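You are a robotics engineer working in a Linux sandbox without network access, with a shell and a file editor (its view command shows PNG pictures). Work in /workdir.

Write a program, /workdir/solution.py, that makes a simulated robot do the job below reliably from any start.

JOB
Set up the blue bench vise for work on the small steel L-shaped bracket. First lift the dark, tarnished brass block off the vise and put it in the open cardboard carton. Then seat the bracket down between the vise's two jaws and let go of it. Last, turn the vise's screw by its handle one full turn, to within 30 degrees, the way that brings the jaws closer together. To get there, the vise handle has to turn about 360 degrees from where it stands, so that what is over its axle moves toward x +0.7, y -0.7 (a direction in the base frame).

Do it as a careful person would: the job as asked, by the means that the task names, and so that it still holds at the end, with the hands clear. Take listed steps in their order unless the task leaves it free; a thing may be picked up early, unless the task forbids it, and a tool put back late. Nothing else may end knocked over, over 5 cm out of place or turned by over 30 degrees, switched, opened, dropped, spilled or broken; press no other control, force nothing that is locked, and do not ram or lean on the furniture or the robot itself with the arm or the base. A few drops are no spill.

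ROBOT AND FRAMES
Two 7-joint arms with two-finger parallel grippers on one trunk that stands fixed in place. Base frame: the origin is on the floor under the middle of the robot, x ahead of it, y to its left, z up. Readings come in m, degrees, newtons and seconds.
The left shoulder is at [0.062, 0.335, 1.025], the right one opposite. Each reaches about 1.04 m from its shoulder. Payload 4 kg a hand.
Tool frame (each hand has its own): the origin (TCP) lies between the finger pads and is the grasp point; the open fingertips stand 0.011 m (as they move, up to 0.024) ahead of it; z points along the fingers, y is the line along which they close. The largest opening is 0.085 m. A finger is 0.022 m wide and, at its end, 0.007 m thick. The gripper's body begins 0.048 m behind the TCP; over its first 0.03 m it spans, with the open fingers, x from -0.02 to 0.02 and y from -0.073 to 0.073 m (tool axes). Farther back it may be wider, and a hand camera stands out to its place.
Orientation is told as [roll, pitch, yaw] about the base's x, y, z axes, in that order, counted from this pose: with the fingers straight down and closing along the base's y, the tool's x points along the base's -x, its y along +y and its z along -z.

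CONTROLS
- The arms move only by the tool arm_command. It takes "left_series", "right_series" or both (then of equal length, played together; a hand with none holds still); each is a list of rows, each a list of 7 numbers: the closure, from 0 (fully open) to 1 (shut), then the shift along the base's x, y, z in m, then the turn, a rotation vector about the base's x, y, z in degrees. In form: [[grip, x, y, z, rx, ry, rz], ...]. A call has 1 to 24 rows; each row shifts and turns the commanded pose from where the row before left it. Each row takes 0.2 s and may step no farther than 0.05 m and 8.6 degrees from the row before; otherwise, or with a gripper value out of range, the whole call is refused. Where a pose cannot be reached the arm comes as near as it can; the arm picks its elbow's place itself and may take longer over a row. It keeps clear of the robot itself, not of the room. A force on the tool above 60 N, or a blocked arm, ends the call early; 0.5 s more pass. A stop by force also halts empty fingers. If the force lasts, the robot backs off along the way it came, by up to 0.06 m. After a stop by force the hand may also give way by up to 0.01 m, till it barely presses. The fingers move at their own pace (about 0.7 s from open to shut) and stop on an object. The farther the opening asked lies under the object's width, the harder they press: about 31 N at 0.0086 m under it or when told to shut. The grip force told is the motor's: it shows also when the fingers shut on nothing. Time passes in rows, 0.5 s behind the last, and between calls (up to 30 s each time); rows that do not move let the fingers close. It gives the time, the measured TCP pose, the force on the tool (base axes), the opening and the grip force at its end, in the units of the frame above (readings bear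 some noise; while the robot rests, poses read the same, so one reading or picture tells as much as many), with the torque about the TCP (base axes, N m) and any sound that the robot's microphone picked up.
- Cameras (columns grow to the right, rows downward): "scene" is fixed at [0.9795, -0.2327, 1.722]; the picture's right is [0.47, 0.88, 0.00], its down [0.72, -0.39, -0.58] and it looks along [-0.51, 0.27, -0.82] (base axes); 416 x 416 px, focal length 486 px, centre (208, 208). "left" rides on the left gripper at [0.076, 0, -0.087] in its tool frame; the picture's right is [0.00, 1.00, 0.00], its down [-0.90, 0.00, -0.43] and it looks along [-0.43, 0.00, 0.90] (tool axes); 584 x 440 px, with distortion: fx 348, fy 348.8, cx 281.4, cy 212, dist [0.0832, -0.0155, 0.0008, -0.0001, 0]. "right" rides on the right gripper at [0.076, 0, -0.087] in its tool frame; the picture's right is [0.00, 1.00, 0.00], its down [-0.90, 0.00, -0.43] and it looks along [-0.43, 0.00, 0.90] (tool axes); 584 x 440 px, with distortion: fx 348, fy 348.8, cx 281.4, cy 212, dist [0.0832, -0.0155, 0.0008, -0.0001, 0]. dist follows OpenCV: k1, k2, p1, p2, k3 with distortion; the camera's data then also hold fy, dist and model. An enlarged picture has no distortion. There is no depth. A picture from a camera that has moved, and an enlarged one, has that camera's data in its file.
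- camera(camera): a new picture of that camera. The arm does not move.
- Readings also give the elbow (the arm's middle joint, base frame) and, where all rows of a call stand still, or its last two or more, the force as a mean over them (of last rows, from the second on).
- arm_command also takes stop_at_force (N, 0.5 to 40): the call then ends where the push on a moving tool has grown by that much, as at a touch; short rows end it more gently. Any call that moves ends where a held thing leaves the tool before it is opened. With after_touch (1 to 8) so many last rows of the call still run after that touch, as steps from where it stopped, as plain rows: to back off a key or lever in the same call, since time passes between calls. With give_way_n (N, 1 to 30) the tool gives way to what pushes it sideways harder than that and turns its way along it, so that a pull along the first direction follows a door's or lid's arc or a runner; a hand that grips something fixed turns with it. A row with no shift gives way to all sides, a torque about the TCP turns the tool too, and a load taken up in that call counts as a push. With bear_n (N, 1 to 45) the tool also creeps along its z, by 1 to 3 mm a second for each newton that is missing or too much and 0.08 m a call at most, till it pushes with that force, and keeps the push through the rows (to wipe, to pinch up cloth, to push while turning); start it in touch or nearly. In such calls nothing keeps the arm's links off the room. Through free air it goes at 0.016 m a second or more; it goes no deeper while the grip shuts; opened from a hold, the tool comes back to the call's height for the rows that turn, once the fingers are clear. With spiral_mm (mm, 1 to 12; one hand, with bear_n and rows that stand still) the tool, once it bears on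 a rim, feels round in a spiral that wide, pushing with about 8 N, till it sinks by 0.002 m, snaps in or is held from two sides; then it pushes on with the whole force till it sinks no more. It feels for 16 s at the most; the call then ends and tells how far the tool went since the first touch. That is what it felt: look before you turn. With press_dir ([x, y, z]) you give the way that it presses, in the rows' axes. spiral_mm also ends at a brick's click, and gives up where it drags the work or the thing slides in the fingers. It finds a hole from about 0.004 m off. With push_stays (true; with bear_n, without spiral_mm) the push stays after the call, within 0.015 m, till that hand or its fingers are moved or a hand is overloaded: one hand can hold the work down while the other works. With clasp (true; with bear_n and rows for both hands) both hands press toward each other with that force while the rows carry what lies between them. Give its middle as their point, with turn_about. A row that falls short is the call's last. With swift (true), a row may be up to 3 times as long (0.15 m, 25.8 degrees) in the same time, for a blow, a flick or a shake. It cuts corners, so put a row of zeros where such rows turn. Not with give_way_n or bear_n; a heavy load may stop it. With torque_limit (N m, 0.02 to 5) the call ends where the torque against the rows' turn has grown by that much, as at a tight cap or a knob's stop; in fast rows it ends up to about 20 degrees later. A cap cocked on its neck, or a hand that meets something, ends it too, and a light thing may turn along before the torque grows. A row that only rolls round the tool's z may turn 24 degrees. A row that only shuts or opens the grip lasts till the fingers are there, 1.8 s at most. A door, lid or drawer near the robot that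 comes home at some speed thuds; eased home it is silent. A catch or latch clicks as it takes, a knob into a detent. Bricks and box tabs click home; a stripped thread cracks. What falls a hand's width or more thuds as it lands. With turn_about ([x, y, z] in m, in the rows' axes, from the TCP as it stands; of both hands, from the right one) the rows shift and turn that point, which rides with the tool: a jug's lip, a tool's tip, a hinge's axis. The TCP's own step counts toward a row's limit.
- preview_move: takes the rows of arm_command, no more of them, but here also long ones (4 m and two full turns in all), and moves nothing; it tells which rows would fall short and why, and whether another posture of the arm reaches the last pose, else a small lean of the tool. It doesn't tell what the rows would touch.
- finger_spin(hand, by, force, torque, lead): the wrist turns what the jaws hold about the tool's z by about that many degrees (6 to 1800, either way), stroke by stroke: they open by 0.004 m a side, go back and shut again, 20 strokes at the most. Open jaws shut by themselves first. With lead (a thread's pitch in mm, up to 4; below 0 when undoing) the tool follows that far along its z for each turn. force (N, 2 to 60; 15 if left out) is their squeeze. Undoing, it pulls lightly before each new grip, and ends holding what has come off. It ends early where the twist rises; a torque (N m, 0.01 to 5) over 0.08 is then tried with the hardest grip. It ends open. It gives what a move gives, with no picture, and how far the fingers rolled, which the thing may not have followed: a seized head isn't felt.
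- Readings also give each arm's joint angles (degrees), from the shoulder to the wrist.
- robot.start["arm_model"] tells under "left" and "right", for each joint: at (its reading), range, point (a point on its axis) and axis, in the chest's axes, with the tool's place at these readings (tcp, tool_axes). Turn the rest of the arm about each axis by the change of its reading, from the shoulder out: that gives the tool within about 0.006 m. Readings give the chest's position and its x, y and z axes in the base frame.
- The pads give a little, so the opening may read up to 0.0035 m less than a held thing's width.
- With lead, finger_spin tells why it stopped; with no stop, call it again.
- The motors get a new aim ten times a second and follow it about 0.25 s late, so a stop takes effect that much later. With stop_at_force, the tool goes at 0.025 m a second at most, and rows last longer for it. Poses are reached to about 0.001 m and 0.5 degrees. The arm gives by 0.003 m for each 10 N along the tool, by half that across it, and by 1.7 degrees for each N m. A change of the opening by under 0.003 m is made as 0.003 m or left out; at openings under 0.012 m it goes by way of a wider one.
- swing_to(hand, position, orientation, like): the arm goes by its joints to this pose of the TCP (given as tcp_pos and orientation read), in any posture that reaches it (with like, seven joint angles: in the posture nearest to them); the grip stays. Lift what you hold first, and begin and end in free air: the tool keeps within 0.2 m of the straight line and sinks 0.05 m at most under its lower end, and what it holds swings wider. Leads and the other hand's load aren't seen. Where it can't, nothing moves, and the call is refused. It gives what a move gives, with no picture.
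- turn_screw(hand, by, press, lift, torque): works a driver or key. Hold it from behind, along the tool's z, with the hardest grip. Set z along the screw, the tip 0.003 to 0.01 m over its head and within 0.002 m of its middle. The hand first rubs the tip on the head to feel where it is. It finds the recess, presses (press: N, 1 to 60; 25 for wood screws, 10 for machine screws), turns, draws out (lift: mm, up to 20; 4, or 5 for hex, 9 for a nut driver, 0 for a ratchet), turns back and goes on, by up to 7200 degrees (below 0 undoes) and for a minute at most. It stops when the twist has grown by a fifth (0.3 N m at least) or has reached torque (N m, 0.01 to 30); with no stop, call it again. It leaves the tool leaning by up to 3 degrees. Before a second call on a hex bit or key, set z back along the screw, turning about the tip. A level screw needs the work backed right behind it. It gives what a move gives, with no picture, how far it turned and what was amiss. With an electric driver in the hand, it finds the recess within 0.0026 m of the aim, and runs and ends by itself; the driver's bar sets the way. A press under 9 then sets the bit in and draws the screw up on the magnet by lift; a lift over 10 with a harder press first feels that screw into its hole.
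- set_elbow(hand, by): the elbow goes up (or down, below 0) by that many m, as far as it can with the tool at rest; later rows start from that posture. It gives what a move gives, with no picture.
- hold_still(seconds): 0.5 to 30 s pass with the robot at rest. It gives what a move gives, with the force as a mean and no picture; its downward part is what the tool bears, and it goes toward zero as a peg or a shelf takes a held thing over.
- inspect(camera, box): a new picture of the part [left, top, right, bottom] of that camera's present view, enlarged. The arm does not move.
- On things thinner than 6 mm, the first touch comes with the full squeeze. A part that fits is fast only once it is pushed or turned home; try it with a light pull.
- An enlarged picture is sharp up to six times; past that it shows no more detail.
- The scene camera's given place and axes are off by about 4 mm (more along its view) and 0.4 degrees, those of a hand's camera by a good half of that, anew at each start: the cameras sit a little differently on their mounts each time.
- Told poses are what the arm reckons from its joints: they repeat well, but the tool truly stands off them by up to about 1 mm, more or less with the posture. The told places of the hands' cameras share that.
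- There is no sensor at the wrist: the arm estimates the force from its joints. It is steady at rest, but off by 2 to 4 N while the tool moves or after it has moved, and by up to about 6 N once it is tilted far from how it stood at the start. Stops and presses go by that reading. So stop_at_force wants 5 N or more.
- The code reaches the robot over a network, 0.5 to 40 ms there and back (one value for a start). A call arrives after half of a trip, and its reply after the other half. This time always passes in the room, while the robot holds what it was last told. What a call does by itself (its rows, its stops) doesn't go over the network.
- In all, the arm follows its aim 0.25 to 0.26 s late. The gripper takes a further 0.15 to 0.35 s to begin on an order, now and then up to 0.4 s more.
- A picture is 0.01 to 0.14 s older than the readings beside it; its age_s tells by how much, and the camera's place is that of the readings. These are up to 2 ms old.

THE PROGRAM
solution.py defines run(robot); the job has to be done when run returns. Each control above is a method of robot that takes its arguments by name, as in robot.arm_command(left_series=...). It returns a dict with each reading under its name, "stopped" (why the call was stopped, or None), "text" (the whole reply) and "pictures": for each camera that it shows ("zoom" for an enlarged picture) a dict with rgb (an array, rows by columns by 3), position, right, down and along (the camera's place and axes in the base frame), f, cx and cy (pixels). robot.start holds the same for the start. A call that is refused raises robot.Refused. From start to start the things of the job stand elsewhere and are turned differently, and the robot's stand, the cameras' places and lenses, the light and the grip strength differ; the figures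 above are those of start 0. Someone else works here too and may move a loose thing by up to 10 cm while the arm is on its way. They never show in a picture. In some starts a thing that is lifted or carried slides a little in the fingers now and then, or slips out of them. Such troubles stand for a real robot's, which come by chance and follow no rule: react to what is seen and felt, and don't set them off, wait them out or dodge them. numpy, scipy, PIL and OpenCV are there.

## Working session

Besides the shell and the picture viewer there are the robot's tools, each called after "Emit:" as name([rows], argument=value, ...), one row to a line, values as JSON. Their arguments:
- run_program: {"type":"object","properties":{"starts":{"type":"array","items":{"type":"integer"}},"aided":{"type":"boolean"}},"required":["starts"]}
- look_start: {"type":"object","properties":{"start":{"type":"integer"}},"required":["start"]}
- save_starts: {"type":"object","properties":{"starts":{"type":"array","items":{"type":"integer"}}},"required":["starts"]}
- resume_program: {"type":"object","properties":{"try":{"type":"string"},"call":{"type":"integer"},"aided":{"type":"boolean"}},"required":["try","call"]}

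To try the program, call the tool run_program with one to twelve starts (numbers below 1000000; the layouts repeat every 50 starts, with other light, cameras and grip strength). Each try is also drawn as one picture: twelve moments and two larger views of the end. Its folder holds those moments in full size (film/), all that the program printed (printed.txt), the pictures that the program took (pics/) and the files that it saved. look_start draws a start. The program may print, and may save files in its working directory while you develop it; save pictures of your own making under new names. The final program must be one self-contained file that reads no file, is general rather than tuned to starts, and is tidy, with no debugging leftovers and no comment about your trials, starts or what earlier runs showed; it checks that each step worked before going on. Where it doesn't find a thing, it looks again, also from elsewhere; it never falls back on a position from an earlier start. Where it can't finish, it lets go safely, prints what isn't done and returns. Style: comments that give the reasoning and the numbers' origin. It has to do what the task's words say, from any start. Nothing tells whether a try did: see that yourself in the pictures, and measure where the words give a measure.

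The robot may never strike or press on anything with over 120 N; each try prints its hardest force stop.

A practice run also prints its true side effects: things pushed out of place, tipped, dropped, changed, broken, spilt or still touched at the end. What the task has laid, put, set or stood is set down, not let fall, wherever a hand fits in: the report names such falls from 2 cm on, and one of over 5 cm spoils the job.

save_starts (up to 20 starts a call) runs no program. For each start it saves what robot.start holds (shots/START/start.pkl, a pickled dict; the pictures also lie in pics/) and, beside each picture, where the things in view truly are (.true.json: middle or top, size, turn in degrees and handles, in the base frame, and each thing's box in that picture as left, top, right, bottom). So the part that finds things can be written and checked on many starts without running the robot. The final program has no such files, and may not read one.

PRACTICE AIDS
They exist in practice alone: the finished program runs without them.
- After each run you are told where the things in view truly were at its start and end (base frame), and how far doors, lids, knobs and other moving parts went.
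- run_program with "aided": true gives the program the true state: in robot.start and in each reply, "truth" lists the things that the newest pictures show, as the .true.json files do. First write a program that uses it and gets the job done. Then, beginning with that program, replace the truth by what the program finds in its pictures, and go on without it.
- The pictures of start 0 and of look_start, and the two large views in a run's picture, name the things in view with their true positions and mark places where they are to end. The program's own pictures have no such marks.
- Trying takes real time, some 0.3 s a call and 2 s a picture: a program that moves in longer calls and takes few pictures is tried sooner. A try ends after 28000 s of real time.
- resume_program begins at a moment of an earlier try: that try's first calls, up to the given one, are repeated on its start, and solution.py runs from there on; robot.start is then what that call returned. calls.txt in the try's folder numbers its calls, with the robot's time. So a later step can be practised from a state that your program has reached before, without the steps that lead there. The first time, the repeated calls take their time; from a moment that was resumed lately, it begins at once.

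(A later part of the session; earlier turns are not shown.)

View /workdir/dev/m.png

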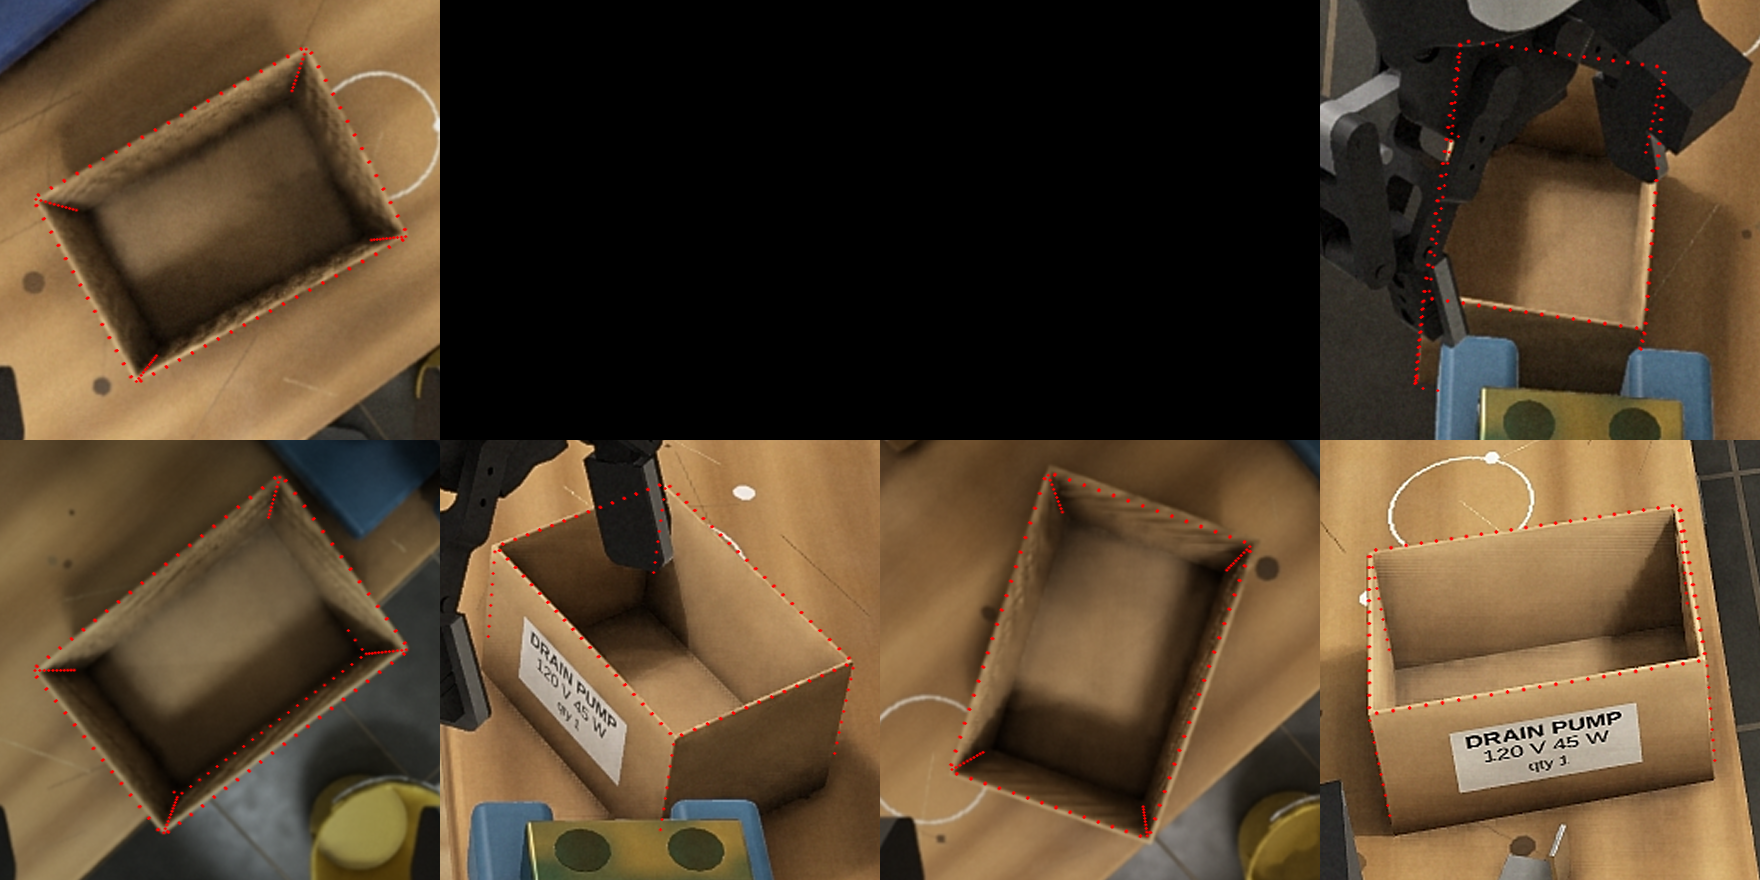

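```bash
cd /workdir; ls; wc -l src/* dev/*.py; cat dev/build.sh; cat src/a_geom.py src/b_shapes.py
```

```text
dev
pics
runs
shots
solution.py
src
start0
   142 src/a_geom.py
    85 src/b_shapes.py
   172 src/c_see.py
   301 src/d_plan.py
    70 src/e_arms.py
   261 src/f_scene.py
   299 src/g_job.py
    35 dev/b_plan.py
    13 dev/col.py
    40 dev/col2.py
    38 dev/data.py
     9 dev/fing.py
    41 dev/fing2.py
    29 dev/fitcarton.py
    36 dev/fitvise.py
    13 dev/g_ov.py
    45 dev/kin0.py
    45 dev/lib0.py
    10 dev/mont.py
    33 dev/mv0.py
     6 dev/noise.py
    11 dev/ov.py
     9 dev/summ.py
    13 dev/summ2.py
    10 dev/t_crank.py
    15 dev/t_find.py
    11 dev/t_hand.py
     8 dev/t_kin.py
    27 dev/t_plan.py
    32 dev/t_search.py
    94 dev/tail.py
    25 dev/tools.py
    10 dev/v_ov.py
  1988 total
#!/bin/bash
# build.sh [CHEAT VERBOSE] | final
cd /workdir
if [ "$1" = final ]; then cat src/*.py > solution.py; else { cat src/*.py; echo "CHEAT, VERBOSE = ${1:-0}, ${2:-0}"; cat dev/tail.py; } > solution.py; fi
python -c "exec(open('/workdir/solution.py').read())" && wc -l solution.py
import itertools

import cv2
import numpy as np
from scipy.spatial.transform import Rotation

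MM = 0.001
X, Y, Z = np.eye(3)


# ---------------------------------------------------------------- geometry
# A pose is a 4 x 4 matrix; most functions also take stacks of them. A shape is an array of boxes
# (x0, x1, y0, y1, z0, z1, edge radius), and a solid is a pair (pose, shape).

def shape(*boxes):
    """Boxes given in mm, with or without an edge radius."""
    return np.array([(*box, 0)[:7] for box in boxes], float) * MM


def unit(v):
    return v / (np.linalg.norm(v, axis=-1, keepdims=True) + 1e-12)


def shift(v):
    v = np.asarray(v, float)
    pose = np.tile(np.eye(4), (*v.shape[:-1], 1, 1))
    pose[..., :3, 3] = v
    return pose


def turn(rotvec):
    """Rotation by a rotation vector in degrees."""
    rotvec = np.asarray(rotvec, float)
    pose = shift(np.zeros_like(rotvec))
    pose[..., :3, :3] = Rotation.from_rotvec(rotvec, degrees=True).as_matrix()
    return pose


def turned(pose, rotvec):
    """The pose turned on the spot, about the base's axes."""
    result = turn(rotvec) @ pose
    result[..., :3, 3] = pose[..., :3, 3]
    return result


def inverse(pose):
    result = shift(-np.einsum("...ji,...j->...i", pose[..., :3, :3], pose[..., :3, 3]))
    result[..., :3, :3] = np.swapaxes(pose[..., :3, :3], -1, -2)
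    return result


def place_of(pose):
    return pose[..., :3, 3]


def rotvec_between(a, b):
    change = b[..., :3, :3] @ np.swapaxes(a[..., :3, :3], -1, -2)
    return Rotation.from_matrix(change).as_rotvec(degrees=True)


def distance(a, b):
    return np.linalg.norm(place_of(a) - place_of(b), axis=-1)


def angle_between(a, b):
    return np.degrees(np.arccos(np.clip((a * b).sum(-1), -1, 1)))


def line(a, b, step, wind=0):
    """Poses from after a up to b, at most step and 8 degrees apart (a row may turn 8.6). The
    tool's z swings the shortest way, and the tool rolls about it, with wind extra turns."""
    swing = unit(np.cross(a[:3, 2], b[:3, 2])) * angle_between(a[:3, 2], b[:3, 2])
    rest = inverse(turn(swing) @ a) @ b
    roll = np.degrees(np.arctan2(rest[1, 0], rest[0, 0])) + 360 * wind
    count = 1 + int(max(distance(a, b) / step, np.linalg.norm([*swing, roll]) / 8))
    shares = np.arange(1, count + 1)[:, None] / count
    poses = turn(shares * swing) @ a @ turn(shares * roll * Z)
    poses[:, :3, 3] = place_of(a) + shares * (place_of(b) - place_of(a))
    return poses


def apply(pose, points):
    return points @ np.swapaxes(pose[..., :3, :3], -1, -2) + pose[..., None, :3, 3]


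def corners(boxes):
    return np.array([c for box in boxes for c in itertools.product(*box[:6].reshape(3, 2))])


def grid(*axes):
    return np.stack(np.meshgrid(*axes, indexing="ij"), -1).reshape(-1, len(axes))


def inside(boxes, points):
    points = points[:, None]
    return ((points > boxes[:, 0:6:2]) & (points < boxes[:, 1:6:2])).all(2).any(1)


def hidden(eye, points, solids):
    """Which points a solid hides from the eye, or each from its own eye (slab test). The boxes are
    shrunk a little, so that a point on a box's own surface stays visible."""
    result = np.zeros(len(points), bool)
    for pose, boxes in solids:
        start = apply(inverse(pose), eye.reshape(-1, 3))[:, None]
        ray = apply(inverse(pose), points)[:, None] - start + 1e-12
        shrink = 0.2 * MM + 0.4 * boxes[:, 6:]
        a, b = (boxes[:, 0:6:2] + shrink - start) / ray, (boxes[:, 1:6:2] - shrink - start) / ray
        enter, leave = np.minimum(a, b).max(2), np.maximum(a, b).min(2)
        result |= ((enter < leave) & (enter < 1) & (leave > 0)).any(1)
    return result


def gap(boxes, poses, solids, enough=0.007):
    """Least distance from the shape, at each pose, to the solids; below 0 where they overlap, and
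    no more than enough. Two boxes are apart along one of their six axes or their cross products."""
    def middle_and_half(b):
        return (b[:, 1:6:2] + b[:, 0:6:2]) / 2, (b[:, 1:6:2] - b[:, 0:6:2]) / 2

    middle, half = middle_and_half(boxes)
    least = np.full(len(poses), enough)
    for pose, others in solids:
        rows = np.moveaxis((inverse(pose) @ poses)[:, :3], 0, 1)
        centres = rows[..., :3] @ middle.T + rows[..., 3:]
        extents = np.abs(rows[..., :3]) @ half.T
        low, high = centres - extents, centres + extents
        lowest, highest = low.min((1, 2)), high.max((1, 2))
        for centre, size in zip(*middle_and_half(others)):
            start, end = centre - size - enough, centre + size + enough
            if (lowest > end).any() or (highest < start).any():
                continue
            i, j = np.nonzero(((low < end[:, None, None]) & (high > start[:, None, None])).all(0))
            r, own, off = rows[:, i, :3].transpose(0, 2, 1), half[j].T, centres[:, i, j]
            off, a, size = off - centre[:, None], np.abs(r), size[:, None]
            after, before = [1, 2, 0], [2, 0, 1]
            crossed = (np.abs(off[before, None] * r[after] - off[after, None] * r[before])
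                       - size[after, None] * a[before] - size[before, None] * a[after]
                       - own[after] * a[:, before] - own[before] * a[:, after] - 1e-6)
            apart = np.vstack([np.abs(off) - size - extents[:, i, j],
                               np.abs((off[:, None] * r).sum(0)) - own - (size[:, None] * a).sum(0),
                               *crossed / np.sqrt(1 + 1e-9 - a ** 2)])
            np.minimum.at(least, i, apart.max(0))
    return least


# ---------------------------------------------------------------- the things and the hand
# Sizes are in mm, measured in calibrated pictures.

# The vise's frame lies on the bench under the middle of the gap; y runs along the screw, away from
# the handle, and z up.
VISE_BODY = shape((-50, 50, 20, 50, 76, 110, 4),       # fixed jaw
                  (-30, 30, 25, 97, 0, 82, 10),        # its pillar
                  (-56, 56, -10, 110, 0, 14, 3))       # base plate
VISE_SLIDE = shape((-50, 50, -48, -20, 76, 110, 4),    # moving jaw
                   (-30, 30, -48, -23, 17, 85, 12),    # its foot
                   (-15, 15, -86, 30, 43, 71, 2))      # the beam, which is the floor of the gap
PLATE_TOP, BEAM_TOP, JAW_TOP = 14 * MM, 71 * MM, 110 * MM
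# The crank's frame lies where its bar crosses the axle, with x toward the knob.
AXLE = np.array([0, -100, 33]) * MM
CRANK = shape((-60, 60, -5, 5, -5, 5, 5), (47, 63, -48, -1, -8, 8, 8))
KNOB = np.array([55, -32, 0]) * MM    # where to hold it: the fingertips then miss the bar by 6 mm
KNOB_WIDTH = 16 * MM
SCREW_PITCH = 5 * MM

# The carton's frame lies on the bench; those of the block and the bracket in their middles.
CARTON = shape((-62.5, 62.5, -42.5, -39.5, 0, 70), (-62.5, 62.5, 39.5, 42.5, 0, 70),
               (-62.5, -59.5, -39.5, 39.5, 0, 70), (59.5, 62.5, -39.5, 39.5, 0, 70),
               (-59.5, 59.5, -39.5, 39.5, 0, 3))
CARTON_FLOOR, CARTON_TOP = 3 * MM, 70 * MM
BLOCK = shape((-14, 14, -35, 35, -14, 14, 1))
BRACKET = shape((-7, 7, -12.5, 12.5, -12.5, -10.5), (-7, 7, -12.5, -10.5, -10.5, 12.5))
BENCH = shape((-1500, 1500, -40, 1000, -40, 0))        # in the vise's frame

OPEN = 85 * MM
PAD_HALF_WIDTH, PAD_LENGTH = 11 * MM, 38 * MM
HAND_CAMERA = shift([0.076, 0, -0.087]) @ turn(-Y * 25.5)    # looks along its z, with -x down


def crank_poses(vise, angles):
    """A positive angle turns the top of the crank to the right and draws the jaw in."""
    return (vise @ shift(AXLE + np.multiply.outer(angles / 360 * SCREW_PITCH, Y))
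            @ turn(np.multiply.outer(angles, Y)))


def knob_places(vise, angles):
    """Poses at the knob that keep the vise's orientation."""
    return crank_poses(vise, angles) @ shift(KNOB) @ turn(np.multiply.outer(-angles, Y))


def fingertip(width):
    """How far the tips stand ahead of the TCP: they swing on 57.5 mm links, 11 mm when open."""
    return (np.sqrt(57.5 ** 2 - (width / 2 / MM - 5.5) ** 2) - 33) * MM


def hand_shape(width, opening=0):
    """The hand in the tool frame, with all that the fingers sweep from width to a wider opening."""
    inner, outer, tip = width / 2 / MM, max(width, opening) / 2 / MM, fingertip(width) / MM
    finger = [(-11, 11, inner, outer + 7, tip - 38, tip),                      # pad
              (-7.5, 7.5, inner + 7, outer + 13.5, tip - 44, tip - 5),         # its backing
              (-19.5, 19.5, inner * 0.9, outer + 14, -52, tip - 38),           # inner link
              (-13.5, 13.5, inner + 14, outer + 31, -52, tip - 44)]            # outer link
    mirrored = [(x0, x1, -y1, -y0, z0, z1) for x0, x1, y0, y1, z0, z1 in finger]
    span = max(66, outer + 31)
    return shape(*finger, *mirrored,
                 (-20, 20, -span, span, -92, -48),                             # knuckles
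                 (-40, 40, -42, 42, -300, -88), (-58, -35, -18, 18, -130, -85),    # body, plug
                 (40, 88, -48, 48, -180, -130), (40, 100, -16, 16, -122, -78))     # cameras


class Hold:
    """A way to pinch a thing: along which axis, and which of its boxes. Enough is the share of
    those boxes that should lie between the pads."""

    def __init__(self, boxes, axis, enough):
        self.axis, self.enough = axis, enough
        self.points = np.vstack([grid(*np.linspace(box[0:6:2], box[1:6:2], 9)[1::2].T)
                                 for box in boxes])
        self.middle = self.points.mean(0)
        self.width = np.ptp(corners(boxes) @ axis)
        # 9 mm a side cover the error of sight. 4 mm a side let go, but under 12 mm the gripper
        # goes by way of a wider opening, which a tight place has no room for.
        self.wide = min(self.width + 18 * MM, OPEN)
        self.loose = max(self.width + 8 * MM, 14 * MM)


# Each of these lies in the same way on every face that can be down; the first is the usual one.
BLOCK_HOLDS = [Hold(BLOCK, X, 0.2), Hold(BLOCK, Z, 0.2), Hold(BLOCK, Y, 0.5)]
BRACKET_HOLDS = [Hold(BRACKET, X, 0.3), Hold(BRACKET[1:], Y, 0.55), Hold(BRACKET[:1], Z, 0.55)]
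```

```bash
cd /workdir; cat src/c_see.py
```

```text
# ---------------------------------------------------------------- seeing

class Outline:
    """Points along the edges of a shape."""

    def __init__(self, boxes, spacing):
        self.boxes = boxes
        rows = []
        for box, axis in itertools.product(boxes, range(3)):
            radius = box[6]
            core = box[:6].reshape(3, 2) + [radius, -radius]
            count = round((core[axis, 1] - core[axis, 0]) / spacing)
            along, first, second = np.roll(np.eye(3), -axis, 0)
            for i, j, k in itertools.product((0, 1), (0, 1), range(count)):
                point = (along * np.interp(k + 0.5, (0, count), core[axis])
                         + first * core[(axis + 1) % 3, i] + second * core[(axis + 2) % 3, j])
                rows.append((point, along, first * (2 * i - 1), second * (2 * j - 1), [radius] * 3))
        rows = np.array(rows)
        # Where two boxes join flush, two of the four quadrants round the line are filled: no edge.
        filled = sum(inside(boxes, rows[:, 0] + 0.1 * MM * (a * rows[:, 2] + b * rows[:, 3]))
                     for a in (1, -1) for b in (1, -1))
        self.rows = rows[(filled % 2 == 1) | (rows[:, 4, 0] > 0)]

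    def seen(self, view, pose):
        """The edge points (and directions, both in the shape's frame) that face the view. A rounded
        edge shows only as a contour, one radius out from the box's core."""
        points, along, first, second, radius = self.rows.transpose(1, 0, 2)
        ray = points - apply(inverse(pose), view.eye[None])
        outward = unit(np.cross(ray, along))
        outward *= np.sign((outward * (first + second)).sum(1, keepdims=True))
        contour = (ray * first).sum(1) * (ray * second).sum(1) < 0
        points = points + outward * radius
        keep = contour | (radius[:, 0] == 0)
        keep[keep] = ~hidden(view.eye, apply(pose, points[keep]), [(pose, self.boxes)])
        return points[keep], along[keep]


class View:
    """A picture with its camera, and for each edge direction the distance to the nearest edge."""
    BINS = 12

    def __init__(self, picture, eye_error=np.zeros(3), fingers=()):
        self.rgb, self.f = picture["rgb"], picture["f"]
        self.centre = np.array([picture["cx"], picture["cy"]]) - 0.5    # pixel middles are whole
        if "dist" in picture:
            def matrix(fy):
                return np.array([[self.f, 0, self.centre[0]], [0, fy, self.centre[1]], [0, 0, 1]])
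            maps = cv2.initUndistortRectifyMap(matrix(picture["fy"]), np.array(picture["dist"]), None,
                                               matrix(self.f), self.rgb.shape[1::-1], cv2.CV_32FC1)
            self.rgb = cv2.remap(self.rgb, *maps, cv2.INTER_LINEAR, borderMode=cv2.BORDER_REPLICATE)
        self.eye = np.array(picture["position"]) + eye_error
        self.axes = np.array([picture["right"], picture["down"], picture["along"]])
        self.size = np.array(self.rgb.shape[1::-1])
        self.fingers = list(fingers)
        # In logarithms an edge is as strong in the shade as in the light; the 12 damps the grain.
        self.log = cv2.GaussianBlur(np.log(self.rgb.astype(np.float32) + 12), (0, 0), 1.0)
        self.edge_distance = self._edge_distances()
        # Warmth (red over blue), greenness and brightness.
        self.tint = self.log @ np.float32([[1, -1, 1 / 3], [0, 2, 1 / 3], [-1, -1, 1 / 3]])

    def _edge_distances(self):
        def slopes(image):
            return [cv2.Sobel(image, cv2.CV_32F, *order) / 8 for order in ((1, 0), (0, 1))]

        dx, dy = slopes(self.log)
        # Shadows and wood grain are soft: they are as steep in a blurred picture as in the sharp.
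        sharp = np.hypot(dx, dy) - np.hypot(*slopes(cv2.GaussianBlur(self.log, (0, 0), 3)))
        strongest = np.hypot(dx, dy).argmax(2)[..., None]
        dx, dy, sharp = (np.take_along_axis(d, strongest, 2)[..., 0] for d in (dx, dy, sharp))
        # The camera's grain is alike in all greys, so in logarithms it grows toward the dark. Most
        # pixels show only grain, and an edge must be twice as steep.
        brightness = np.exp(self.log).mean(2)
        grain = np.quantile(np.hypot(dx, dy) * brightness, 0.3) / brightness
        scale = 1000 / np.maximum(grain * GRAIN, EDGE_LO)
        edges = cv2.Canny((dx * scale).astype(np.int16), (dy * scale).astype(np.int16),
                          1000, 1000 * EDGE_HI, L2gradient=True) > 0
        edges &= sharp > SHARP
        facing = np.arctan2(dy, dx) / np.pi * self.BINS
        self.edges = edges
        layers = []
        for k in range(self.BINS):
            near = np.abs((facing - k + self.BINS / 2) % self.BINS - self.BINS / 2) < 1.2
            layers.append(cv2.distanceTransform((~(edges & near)).astype(np.uint8), cv2.DIST_L2, 5))
        return np.minimum(np.vstack(layers), 1000)

    def project(self, points):
        local = (points - self.eye) @ self.axes.T
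        return self.centre + self.f * local[..., :2] / np.maximum(local[..., 2:], 0.01)

    def shows(self, points):
        pixels = self.project(points)
        return ((pixels > 2) & (pixels < self.size - 3)).all(-1)

    def mask(self, colour):
        return cv2.inRange(self.tint, *zip(*colour)) // 255

    def sample(self, image, points):
        """The image's values at these points; zero outside it."""
        column, row = np.moveaxis(np.clip(self.project(points).round(), 0, self.size - 1), -1, 0)
        values = image[row.astype(int), column.astype(int)]
        values[~self.shows(points)] = 0
        return values

    def ring(self, image, middles, radius):
        """The image's mean on a ring round each middle, square to the view."""
        ring = turn(np.outer(np.arange(0, 360, 30), Z))[:, :3, 0] @ self.axes * radius
        return self.sample(image, middles[..., None, :] + ring).mean(-1)

    def support(self, points, along, poses, tolerance):
        """For each pose, how many of the edge points fall on a picture edge of their direction,
        and how many lie in the picture. The tolerance is in m, but never finer than the pixels."""
        world = apply(poses, points)
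        pixels = self.project(world)
        middle = len(poses) // 2
        step = self.project(apply(poses[middle], points + along * MM)) - pixels[middle]
        layer = np.round(np.arctan2(step[:, 0], -step[:, 1]) / np.pi * self.BINS) % self.BINS
        within = ((pixels >= 0) & (pixels <= self.size - 1)).all(-1)
        pixels[..., 1] += layer * self.size[1]
        off = cv2.remap(self.edge_distance, pixels.astype(np.float32), None, cv2.INTER_LINEAR)
        spread = np.hypot(0.8, tolerance * self.f / np.linalg.norm(world[middle, 0] - self.eye))
        return (within * np.exp(-0.5 * (off / spread) ** 2)).sum(1), within.sum(1)

EDGE_LO, EDGE_HI, SHARP, GRAIN = 0.02, 1.5, 0.012, 2.0


def match(outline, view, poses, tolerance, others=(), least=0.5):
    """The share of the outline that the view bears out, for poses that are much alike. What other
    solids hide doesn't count; but at least a given share should show, since a few lucky points
    prove nothing."""
    pose = poses[len(poses) // 2]
    points, along = outline.seen(view, pose)
    free = ~hidden(view.eye, apply(pose, points), others)
    if not free.any():
        return np.zeros(len(poses))
    found, expected = view.support(points[free], along[free], poses, tolerance)
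    return found / np.maximum(expected, least * len(points))


def refine(outline, view, pose, slides, spins, coarse, others=()):
    """Climb to the best match, sliding along and turning about the given axes (base frame), with a
    tolerance that halves from coarse to 0.3 mm."""
    lever = np.linalg.norm(outline.rows[:, 0], axis=1).mean()
    moves = grid(*[(-1, 0, 1)] * (len(slides) + len(spins)))
    slide = moves[:, :len(slides)] @ np.reshape(slides, (-1, 3))
    spin = np.degrees(moves[:, len(slides):] @ np.reshape(spins, (-1, 3)) / lever)
    stay = len(moves) // 2
    for tolerance in np.geomspace(coarse, 0.3 * MM, 1 + round(np.log2(coarse / 0.3 / MM))):
        for _ in range(10):
            poses = shift(slide * tolerance * 0.7) @ turned(pose, spin * tolerance * 0.7)
            scores = match(outline, view, poses, tolerance, others)
            if scores.max() <= scores[stay] + 1e-3:
                break
            pose = poses[scores.argmax()]
    return pose


def mount_error(view, tool):
    """How far a hand camera truly sits from its told place, in the tool's axes, judged by where it
    shows the open pads. Their edges (mm): the grey side strip's four, and the rubber's far two."""
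    ends = np.array([((11.7, 43.7, -27.4), (11.7, 43.7, 6.6)), ((11.7, 49, -27.4), (11.7, 49, 6.6)),
                     ((11.7, 43.7, -27.4), (11.7, 49, -27.4)), ((11.7, 43.7, 6.6), (11.7, 49, 6.6)),
                     ((-10.3, 42.5, -27.4), (-10.3, 42.5, 7)), ((-7, 42.5, 10), (9, 42.5, 10))]) * MM
    ends = np.vstack([ends, ends * [1, -1, 1]])
    points = np.linspace(ends[:, 0], ends[:, 1], 17)[1::2].reshape(-1, 3)
    along = np.tile(unit(ends[:, 1] - ends[:, 0]), (8, 1))
    offset = np.zeros(3)
    for step, tolerance in ((1.2 * MM, 0.8 * MM), (0.2 * MM, 0.2 * MM)):
        offsets = offset + grid(*[np.arange(-7, 8) * step] * 3)
        offset = offsets[view.support(points, along, tool @ shift(offsets), tolerance)[0].argmax()]
    return -offset
```

```bash
cd /workdir; cat src/d_plan.py
```

```text
# ---------------------------------------------------------------- planning
# Every choice is scored by a sum of costs. Each is 0 up to a good value and 1 at its limit, and
# soars past that; so a sum under FEASIBLE has no limit broken by more than a hair.

FEASIBLE = 10
SIDES = {"left": 1, "right": -1}
UPPER_ARM, FOREARM, WRIST_TO_TCP = 0.4208, 0.3143, 0.3095    # from the arm model's joint points
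SHOULDER = np.array([0.06, 0.335, 1.025])
STRIDE = 0.025    # of a row in free air: 0.125 m/s
RANDOM = np.random.default_rng(0)


def beyond(value, good, limit):
    share = np.maximum((value - good) / (limit - good), 0)
    return np.minimum(share, 1) ** 2 + 20 * np.maximum(share - 1, 0)


def other_side(side):
    return "left" if side == "right" else "right"


def shoulder(side):
    return SHOULDER * [1, SIDES[side], 1]


def parked(side):
    """Beside the trunk, out of the other arm's way, with the wrist in the middle of its range."""
    outward = turn(Z * 50 * SIDES[side])
    return shift(shoulder(side)) @ outward @ shift([0.33, 0, 0.2]) @ turn(X * 180)


def strain(side, tools):
    """Cost of these tool poses to the arm, with its elbow up. It spans 0.735 m when straight;
    its wrist bends by 117 degrees at most and rolls by 175."""
    fingers, camera_side = tools[..., :3, 2], tools[..., :3, 0]
    to_wrist = place_of(tools) - WRIST_TO_TCP * fingers - shoulder(side)
    span = np.linalg.norm(to_wrist, axis=-1, keepdims=True)
    out = to_wrist / span
    up = unit(Z - out * out[..., 2:])
    along = np.minimum((UPPER_ARM ** 2 - FOREARM ** 2 + span ** 2) / (2 * span), UPPER_ARM)
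    forearm = unit(to_wrist - along * out - np.sqrt(UPPER_ARM ** 2 - along ** 2) * up)
    bend = angle_between(forearm, fingers)
    roll = angle_between(camera_side, unit(np.cross(np.cross(fingers, forearm), fingers)))
    # A wrist that is straight or bent upward flips over on the way.
    droop = (np.cross(forearm, fingers) * np.cross(up, out)).sum(-1)
    return (beyond(span[..., 0], 0.70, 0.73) + beyond(span[..., 0], 0.38, 0.28)
            + beyond(bend, 100, 114) + beyond(roll, 80, 165) + 2 * beyond(droop, 0.35, -0.35)
            + 0.5 * beyond(angle_between(fingers, -Z), 10, 75))


def detour(a, b):
    return 4 * distance(a, b) + np.linalg.norm(rotvec_between(a, b), axis=-1) / 90


def evolve(cost, spread, families=24, brood=60, rounds=40):
    """The genes of least cost. The best of many random draws each found a family, whose children
    scatter the way its best children went, and so follow narrow valleys (as in CMA-ES). Poor
    families die out. A gene whose spread is 0 is a choice, drawn once from 0 to 1."""
    spread = np.array(spread, float)
    size = len(spread)
    genes = np.where(spread > 0, RANDOM.normal(size=(3000, size)) * spread,
                     RANDOM.random((3000, size)))
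    costs = cost(genes)
    founders = np.argsort(costs)[:families]
    best, least = genes[founders], costs[founders]
    middle, scatter = best, np.tile(0.5 * np.eye(size), (families, 1, 1))
    for alive in np.geomspace(families, 2, rounds).round().astype(int):
        keep = np.argsort(least)[:alive]
        best, least, middle, scatter = best[keep], least[keep], middle[keep], scatter[keep]
        steps = RANDOM.normal(size=(alive, brood, size)) @ np.linalg.cholesky(scatter).mT
        genes = middle[:, None] + steps * spread
        costs = cost(genes.reshape(-1, size)).reshape(alive, brood)
        family, order = np.arange(alive), np.argsort(costs)
        better = costs.min(1) < least
        best[better], least[better] = genes[family, order[:, 0]][better], costs.min(1)[better]
        elite = steps[family[:, None], order[:, :brood // 7]]
        middle = middle + elite.mean(1) * spread
        scatter = 0.6 * scatter + 0.4 * elite.mT @ elite / (brood // 7)
    return best[[least.argmin()]]


class Site:
    """A level place on its owner to lay a thing: the thing's middle within room (x, y) of the
    place's, square to it within about skew degrees, behind walls of some height."""

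    def __init__(self, owner, middle, room, skew, walls):
        self.owner, self.middle, self.room = owner, np.array(middle), np.array(room)
        self.skew, self.walls = skew, walls

    def frame(self):
        return self.owner.pose @ shift(self.middle)

    def spread(self):
        return [*self.room / 2, 0, self.skew, 0]

    def poses(self, thing, genes):
        """Genes: x, y, quarter turns, skew, and which face is down."""
        rest = (genes[:, 4] * len(thing.rest_costs)).astype(int)
        poses = turn(np.outer(90 * np.floor(4 * genes[:, 2]) + genes[:, 3], Z)) @ thing.rests[rest]
        poses[:, :2, 3] = genes[:, :2]
        cost = 0.5 * beyond(np.abs(genes[:, :2]), 0, self.room).sum(1) + thing.rest_costs[rest]
        return self.frame() @ thing.standing(poses), cost


class Move:
    """One way into a place and out again: the tool's pose there, and the shift out to free air."""

    def __init__(self, side, hold, grasp, tool, way, cost):
        self.side, self.hold, self.grasp = side, hold, grasp    # the tool in the thing's frame
        self.tool, self.way, self.cost = tool, way, cost

    def raised(self):
        return shift(self.way) @ self.tool

    def first(self):
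        return Move(self.side, self.hold, self.grasp[0], self.tool[0], self.way[0], self.cost[0])


class Planner:
    """Chooses grasps, placings, viewpoints and paths among the solids of a scene."""
    # Genes: which way round, pitch about the closing line, shift across and along the fingers,
    # two angles of misalignment, and the slant of the way out.
    PICK = [0, 35, 8 * MM, 6 * MM, 3, 3, 0.4]
    # Genes after those of the site: two angles of tilt, and the slant of the way out.
    PLACE = [7, 7, 0.4]

    def __init__(self, scene):
        self.scene = scene

    def solids(self, side, without=None):
        idle_hand = parked(other_side(side)), shape((-100, 140, -120, 120, -400, 50))
        return self.scene.solids(without) + [idle_hand]

    def access(self, side, thing, hold, grasp, tool, slant, rise, opening, slack=0.0):
        """The way out is straight up, or slanted toward the fingers' own line."""
        slant = np.clip(slant, 0, 1)[:, None]
        way = unit((1 - slant) * Z - slant * tool[:, :3, 2])
        way *= rise / np.maximum(way[:, 2:], 0.5)
        hand, solids = hand_shape(hold.width, opening), self.solids(side, thing)
        cost = strain(side, tool) + strain(side, shift(way) @ tool) + 0.5 * slant[:, 0]
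        cost += self.scene.clutter.cost(apply(tool, corners(hand)))

        def least_gap(boxes, poses, shares):
            steps = np.vstack([shift(way * share) @ poses for share in shares])
            return gap(boxes, steps, solids).reshape(len(shares), -1).min(0)

        # The thing itself is meant to touch the floor, so its way is checked from just above it.
        least = np.minimum(least_gap(hand, tool, (0, 0.3, 0.65)),
                           least_gap(thing.boxes, tool @ inverse(grasp), (0.12, 0.5)) + slack)
        return Move(side, hold, grasp, tool, way, cost + 2 * beyond(least, 6 * MM, 1 * MM))

    def reach_for(self, side, thing, hold, grasp, tool, slant):
        # Slack: a thing may well lie against something before it is picked up.
        return self.access(side, thing, hold, grasp, tool, slant, 0.06, hold.wide, slack=5 * MM)

    def pick(self, side, thing, hold, poses, genes):
        closing = np.where(genes[:, :1] > 0.5, hold.axis, -hold.axis)
        fingers = unit(np.cross(closing, np.cross(closing, poses[..., 2, :3])) + 1e-9)
        tip = fingertip(hold.width)
        grasp = shift(np.tile(hold.middle, (len(genes), 1)))
        grasp[:, :3, :3] = np.stack([np.cross(closing, fingers), closing, fingers], 2)
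        grasp = grasp @ turn(np.outer(genes[:, 1], Y))
        grasp = grasp @ shift(np.outer(genes[:, 2], X) + np.outer(genes[:, 3] - tip, Z))
        # The closing pads square the thing up, so at the end of its reach the hand may come askew.
        tool = poses @ grasp @ turn(np.outer(genes[:, 4], X) + np.outer(genes[:, 5], Z))
        move = self.reach_for(side, thing, hold, grasp, tool, genes[:, 6])
        move.cost += 4 * beyond(np.hypot(genes[:, 4], genes[:, 5]), 0, 13)

        x, _, z = apply(inverse(grasp), hold.points).T
        depth = np.minimum(PAD_HALF_WIDTH - np.abs(x), tip - z)
        between = np.clip(0.5 + depth / (6 * MM), 0, 1).mean(0)
        move.cost += 2 * beyond(between / hold.enough, 1, 0.4) + beyond(depth.max(0), 6 * MM, 0)
        move.cost += beyond(np.abs(genes[:, 2]), 0, 30 * MM)    # off its middle, a thing twists
        to_thing = gap(hand_shape(hold.wide), inverse(poses) @ tool, [(np.eye(4), thing.boxes)])
        move.cost += 2 * beyond(to_thing, 5 * MM, 2 * MM)
        return move

    def place(self, side, thing, hold, grasp, site, genes):
        """A thing set down at a tilt of up to 22 degrees rocks flat: that is half of what would
        tip the block or the bracket over."""
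        poses, cost = site.poses(thing, genes)
        tilt = np.c_[genes[:, 5:7], np.zeros(len(genes))]
        tilted = thing.standing(turned(poses, tilt), site.frame()[2, 3])
        rise = max(site.walls + 0.02, 0.06)
        move = self.access(side, thing, hold, grasp, tilted @ grasp, genes[:, 7], rise, hold.loose)
        move.cost += cost + 2 * beyond(np.linalg.norm(tilt, axis=1), 0, 22)
        move.cost += beyond(tilted[:, 2, 3] - poses[:, 2, 3], 0, 9 * MM)
        flat_gap = gap(thing.boxes, shift(Z * 0.01) @ poses, self.solids(side, thing))
        move.cost += beyond(flat_gap, 5 * MM, 1.5 * MM)
        return move, poses

    def best_placing(self, side, thing, hold, grasp, site, now):
        """The best placing with the grasp as it is; of like ones, the nearest to the tool now."""
        def placing(genes):
            return self.place(side, thing, hold, np.tile(grasp, (len(genes), 1, 1)), site, genes)[0]

        def cost(genes):
            move = placing(genes)
            return move.cost + detour(now, move.raised())

        return placing(evolve(cost, site.spread() + self.PLACE)).first()

    def best_transfer(self, thing, site, source=None, afterwards=None):
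        """The best pick and placing, from where the thing lies or from anywhere on a source site.
        Afterwards is a pick that has to be possible once the thing has been laid down."""
        first, second = len(self.PICK), len(self.PICK) + len(site.spread() + self.PLACE)

        def transfer(genes, side, hold):
            poses, cost = source.poses(thing, genes[:, second:]) if source else (thing.pose, 0)
            pick = self.pick(side, thing, hold, poses, genes)
            place, laid = self.place(side, thing, hold, pick.grasp, site, genes[:, first:])
            pick.cost += cost
            if afterwards:
                grasp = np.tile(afterwards.grasp, (len(genes), 1, 1))
                place.cost += self.reach_for(afterwards.side, thing, afterwards.hold, grasp,
                                             laid @ grasp, np.zeros(len(genes))).cost
            return pick, place

        spread = self.PICK + site.spread() + self.PLACE + (source.spread() if source else [])
        lying = thing.rests[0] if source else thing.pose
        plans = []
        for side, hold in itertools.product(SIDES, thing.holds):
            if abs(lying[2, :3] @ hold.axis) < 0.75:    # the pads can't close from top and bottom
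                genes = evolve(lambda g: sum(m.cost for m in transfer(g, side, hold)), spread)
                plans.append([move.first() for move in transfer(genes, side, hold)])
        return min(plans, key=lambda plan: plan[0].cost + plan[1].cost)

    def free_air(self, side, tools, hand, without=None):
        """Cost of passing near things: 25 mm cover what a moving arm cuts off its corners."""
        room = gap(hand, tools, self.solids(side, without), enough=25 * MM)
        return (2 * beyond(room, 25 * MM, 4 * MM)
                + self.scene.clutter.cost(apply(tools, corners(hand)) - Z * 15 * MM))

    def best_view(self, points, away, direction, hands, without=None):
        """The hand and tool pose whose camera shows these points best, from about that far away
        and in about that direction. Hands holds the present poses of those that may look."""
        target = points.mean(0)

        def viewing(genes):
            # The target sits a little above the picture's middle, clear of the fingers.
            cameras = shift(target) @ turn(np.c_[genes[:, :2], np.zeros(len(genes))])
            cameras = cameras @ turn(np.outer(genes[:, 2], Z)) @ turn(X * 180)
            return cameras @ shift(np.outer(away + genes[:, 3], [-0.1, 0, -1]))

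        def cost(genes, side):
            cameras = viewing(genes)
            tools = cameras @ inverse(HAND_CAMERA)
            unseen = hidden(np.repeat(place_of(cameras), len(points), 0),
                            np.tile(points, (len(genes), 1)), self.scene.solids(without))
            return (2 * strain(side, tools) + self.free_air(side, tools, hand_shape(OPEN))
                    + 2 * beyond(angle_between(cameras[:, :3, 2], direction), 0, 60)
                    + beyond(np.abs(genes[:, 3]), 0, away / 2) + 0.1 * detour(hands[side], tools)
                    + 5 * unseen.reshape(len(genes), -1).mean(1))

        found = [(side, evolve(lambda g: cost(g, side), [25, 25, 90, away / 5], 6, 40, 15))
                 for side in hands]
        side, genes = min(found, key=lambda pair: cost(pair[1], pair[0])[0])
        return side, viewing(genes)[0] @ inverse(HAND_CAMERA)

    def paths(self, side, start, goal, hand, without):
        """Ways from start to goal, best first, each with its cost of passing near things. They
        run straight, or higher, or drawn in toward the shoulder, and roll either way round."""
        top = max(start[2, 3], goal[2, 3])
        ways = []
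        for wind, lift, level, draw in itertools.product(
                (0, -1, 1), (0, 0.02, 0.05, 0.1, 0.18), (False, True), (0, 0.06, 0.15)):
            a, b = (shift(Z * (lift + level * (top - end[2, 3]))
                          + draw * unit((shoulder(side) - place_of(end)) * [1, 1, 0])) @ end
                    for end in (start, goal))
            # The pause at each corner lets the arm, which lags by a row, get there.
            poses = np.vstack([line(start, a, STRIDE), a[None], line(a, b, STRIDE, wind), b[None],
                               line(b, goal, STRIDE)])
            near = self.free_air(side, poses, hand, without)
            cost = near + strain(side, poses)
            ways.append((cost.max() + 2 * cost.mean() + 0.05 * len(poses), near.max(), poses))
        return [way[1:] for way in sorted(ways, key=lambda way: way[0])]

    def best_cranking(self, side, angles):
        """The tool pose that holds the knob, relative to the knob's place. The tool keeps its
        orientation while the knob turns between the pads, and leans to stay clear of the bar."""
        hand = hand_shape(KNOB_WIDTH, KNOB_WIDTH + 24 * MM)
        vise = self.scene.vise.pose
        swept = (vise @ shift(AXLE), shape((-60, 60, -5, 5, -60, 60)))
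        solids = self.solids(side, self.scene.crank) + [swept]

        def holding(genes):
            # The pads' middle lies 5 mm ahead of the TCP.
            return (turn(np.outer(genes[:, 0], Y)) @ turn(np.outer(230 + genes[:, 1], X))
                    @ turn(-90 * Z) @ shift(-5 * MM * Z))

        def cost(genes):
            tools = (knob_places(vise, angles)[:, None] @ holding(genes)).reshape(-1, 4, 4)
            each = strain(side, tools) + 2 * beyond(gap(hand, tools, solids), 6 * MM, 2 * MM)
            each += self.scene.clutter.cost(apply(tools, corners(hand)))
            return (each.reshape(len(angles), -1).max(0)
                    + beyond(np.abs(genes), 0, np.array([45, 30])).sum(1))

        genes = evolve(cost, [15, 10], 4, 30, 12)
        return cost(genes)[0], side, holding(genes)[0]
```

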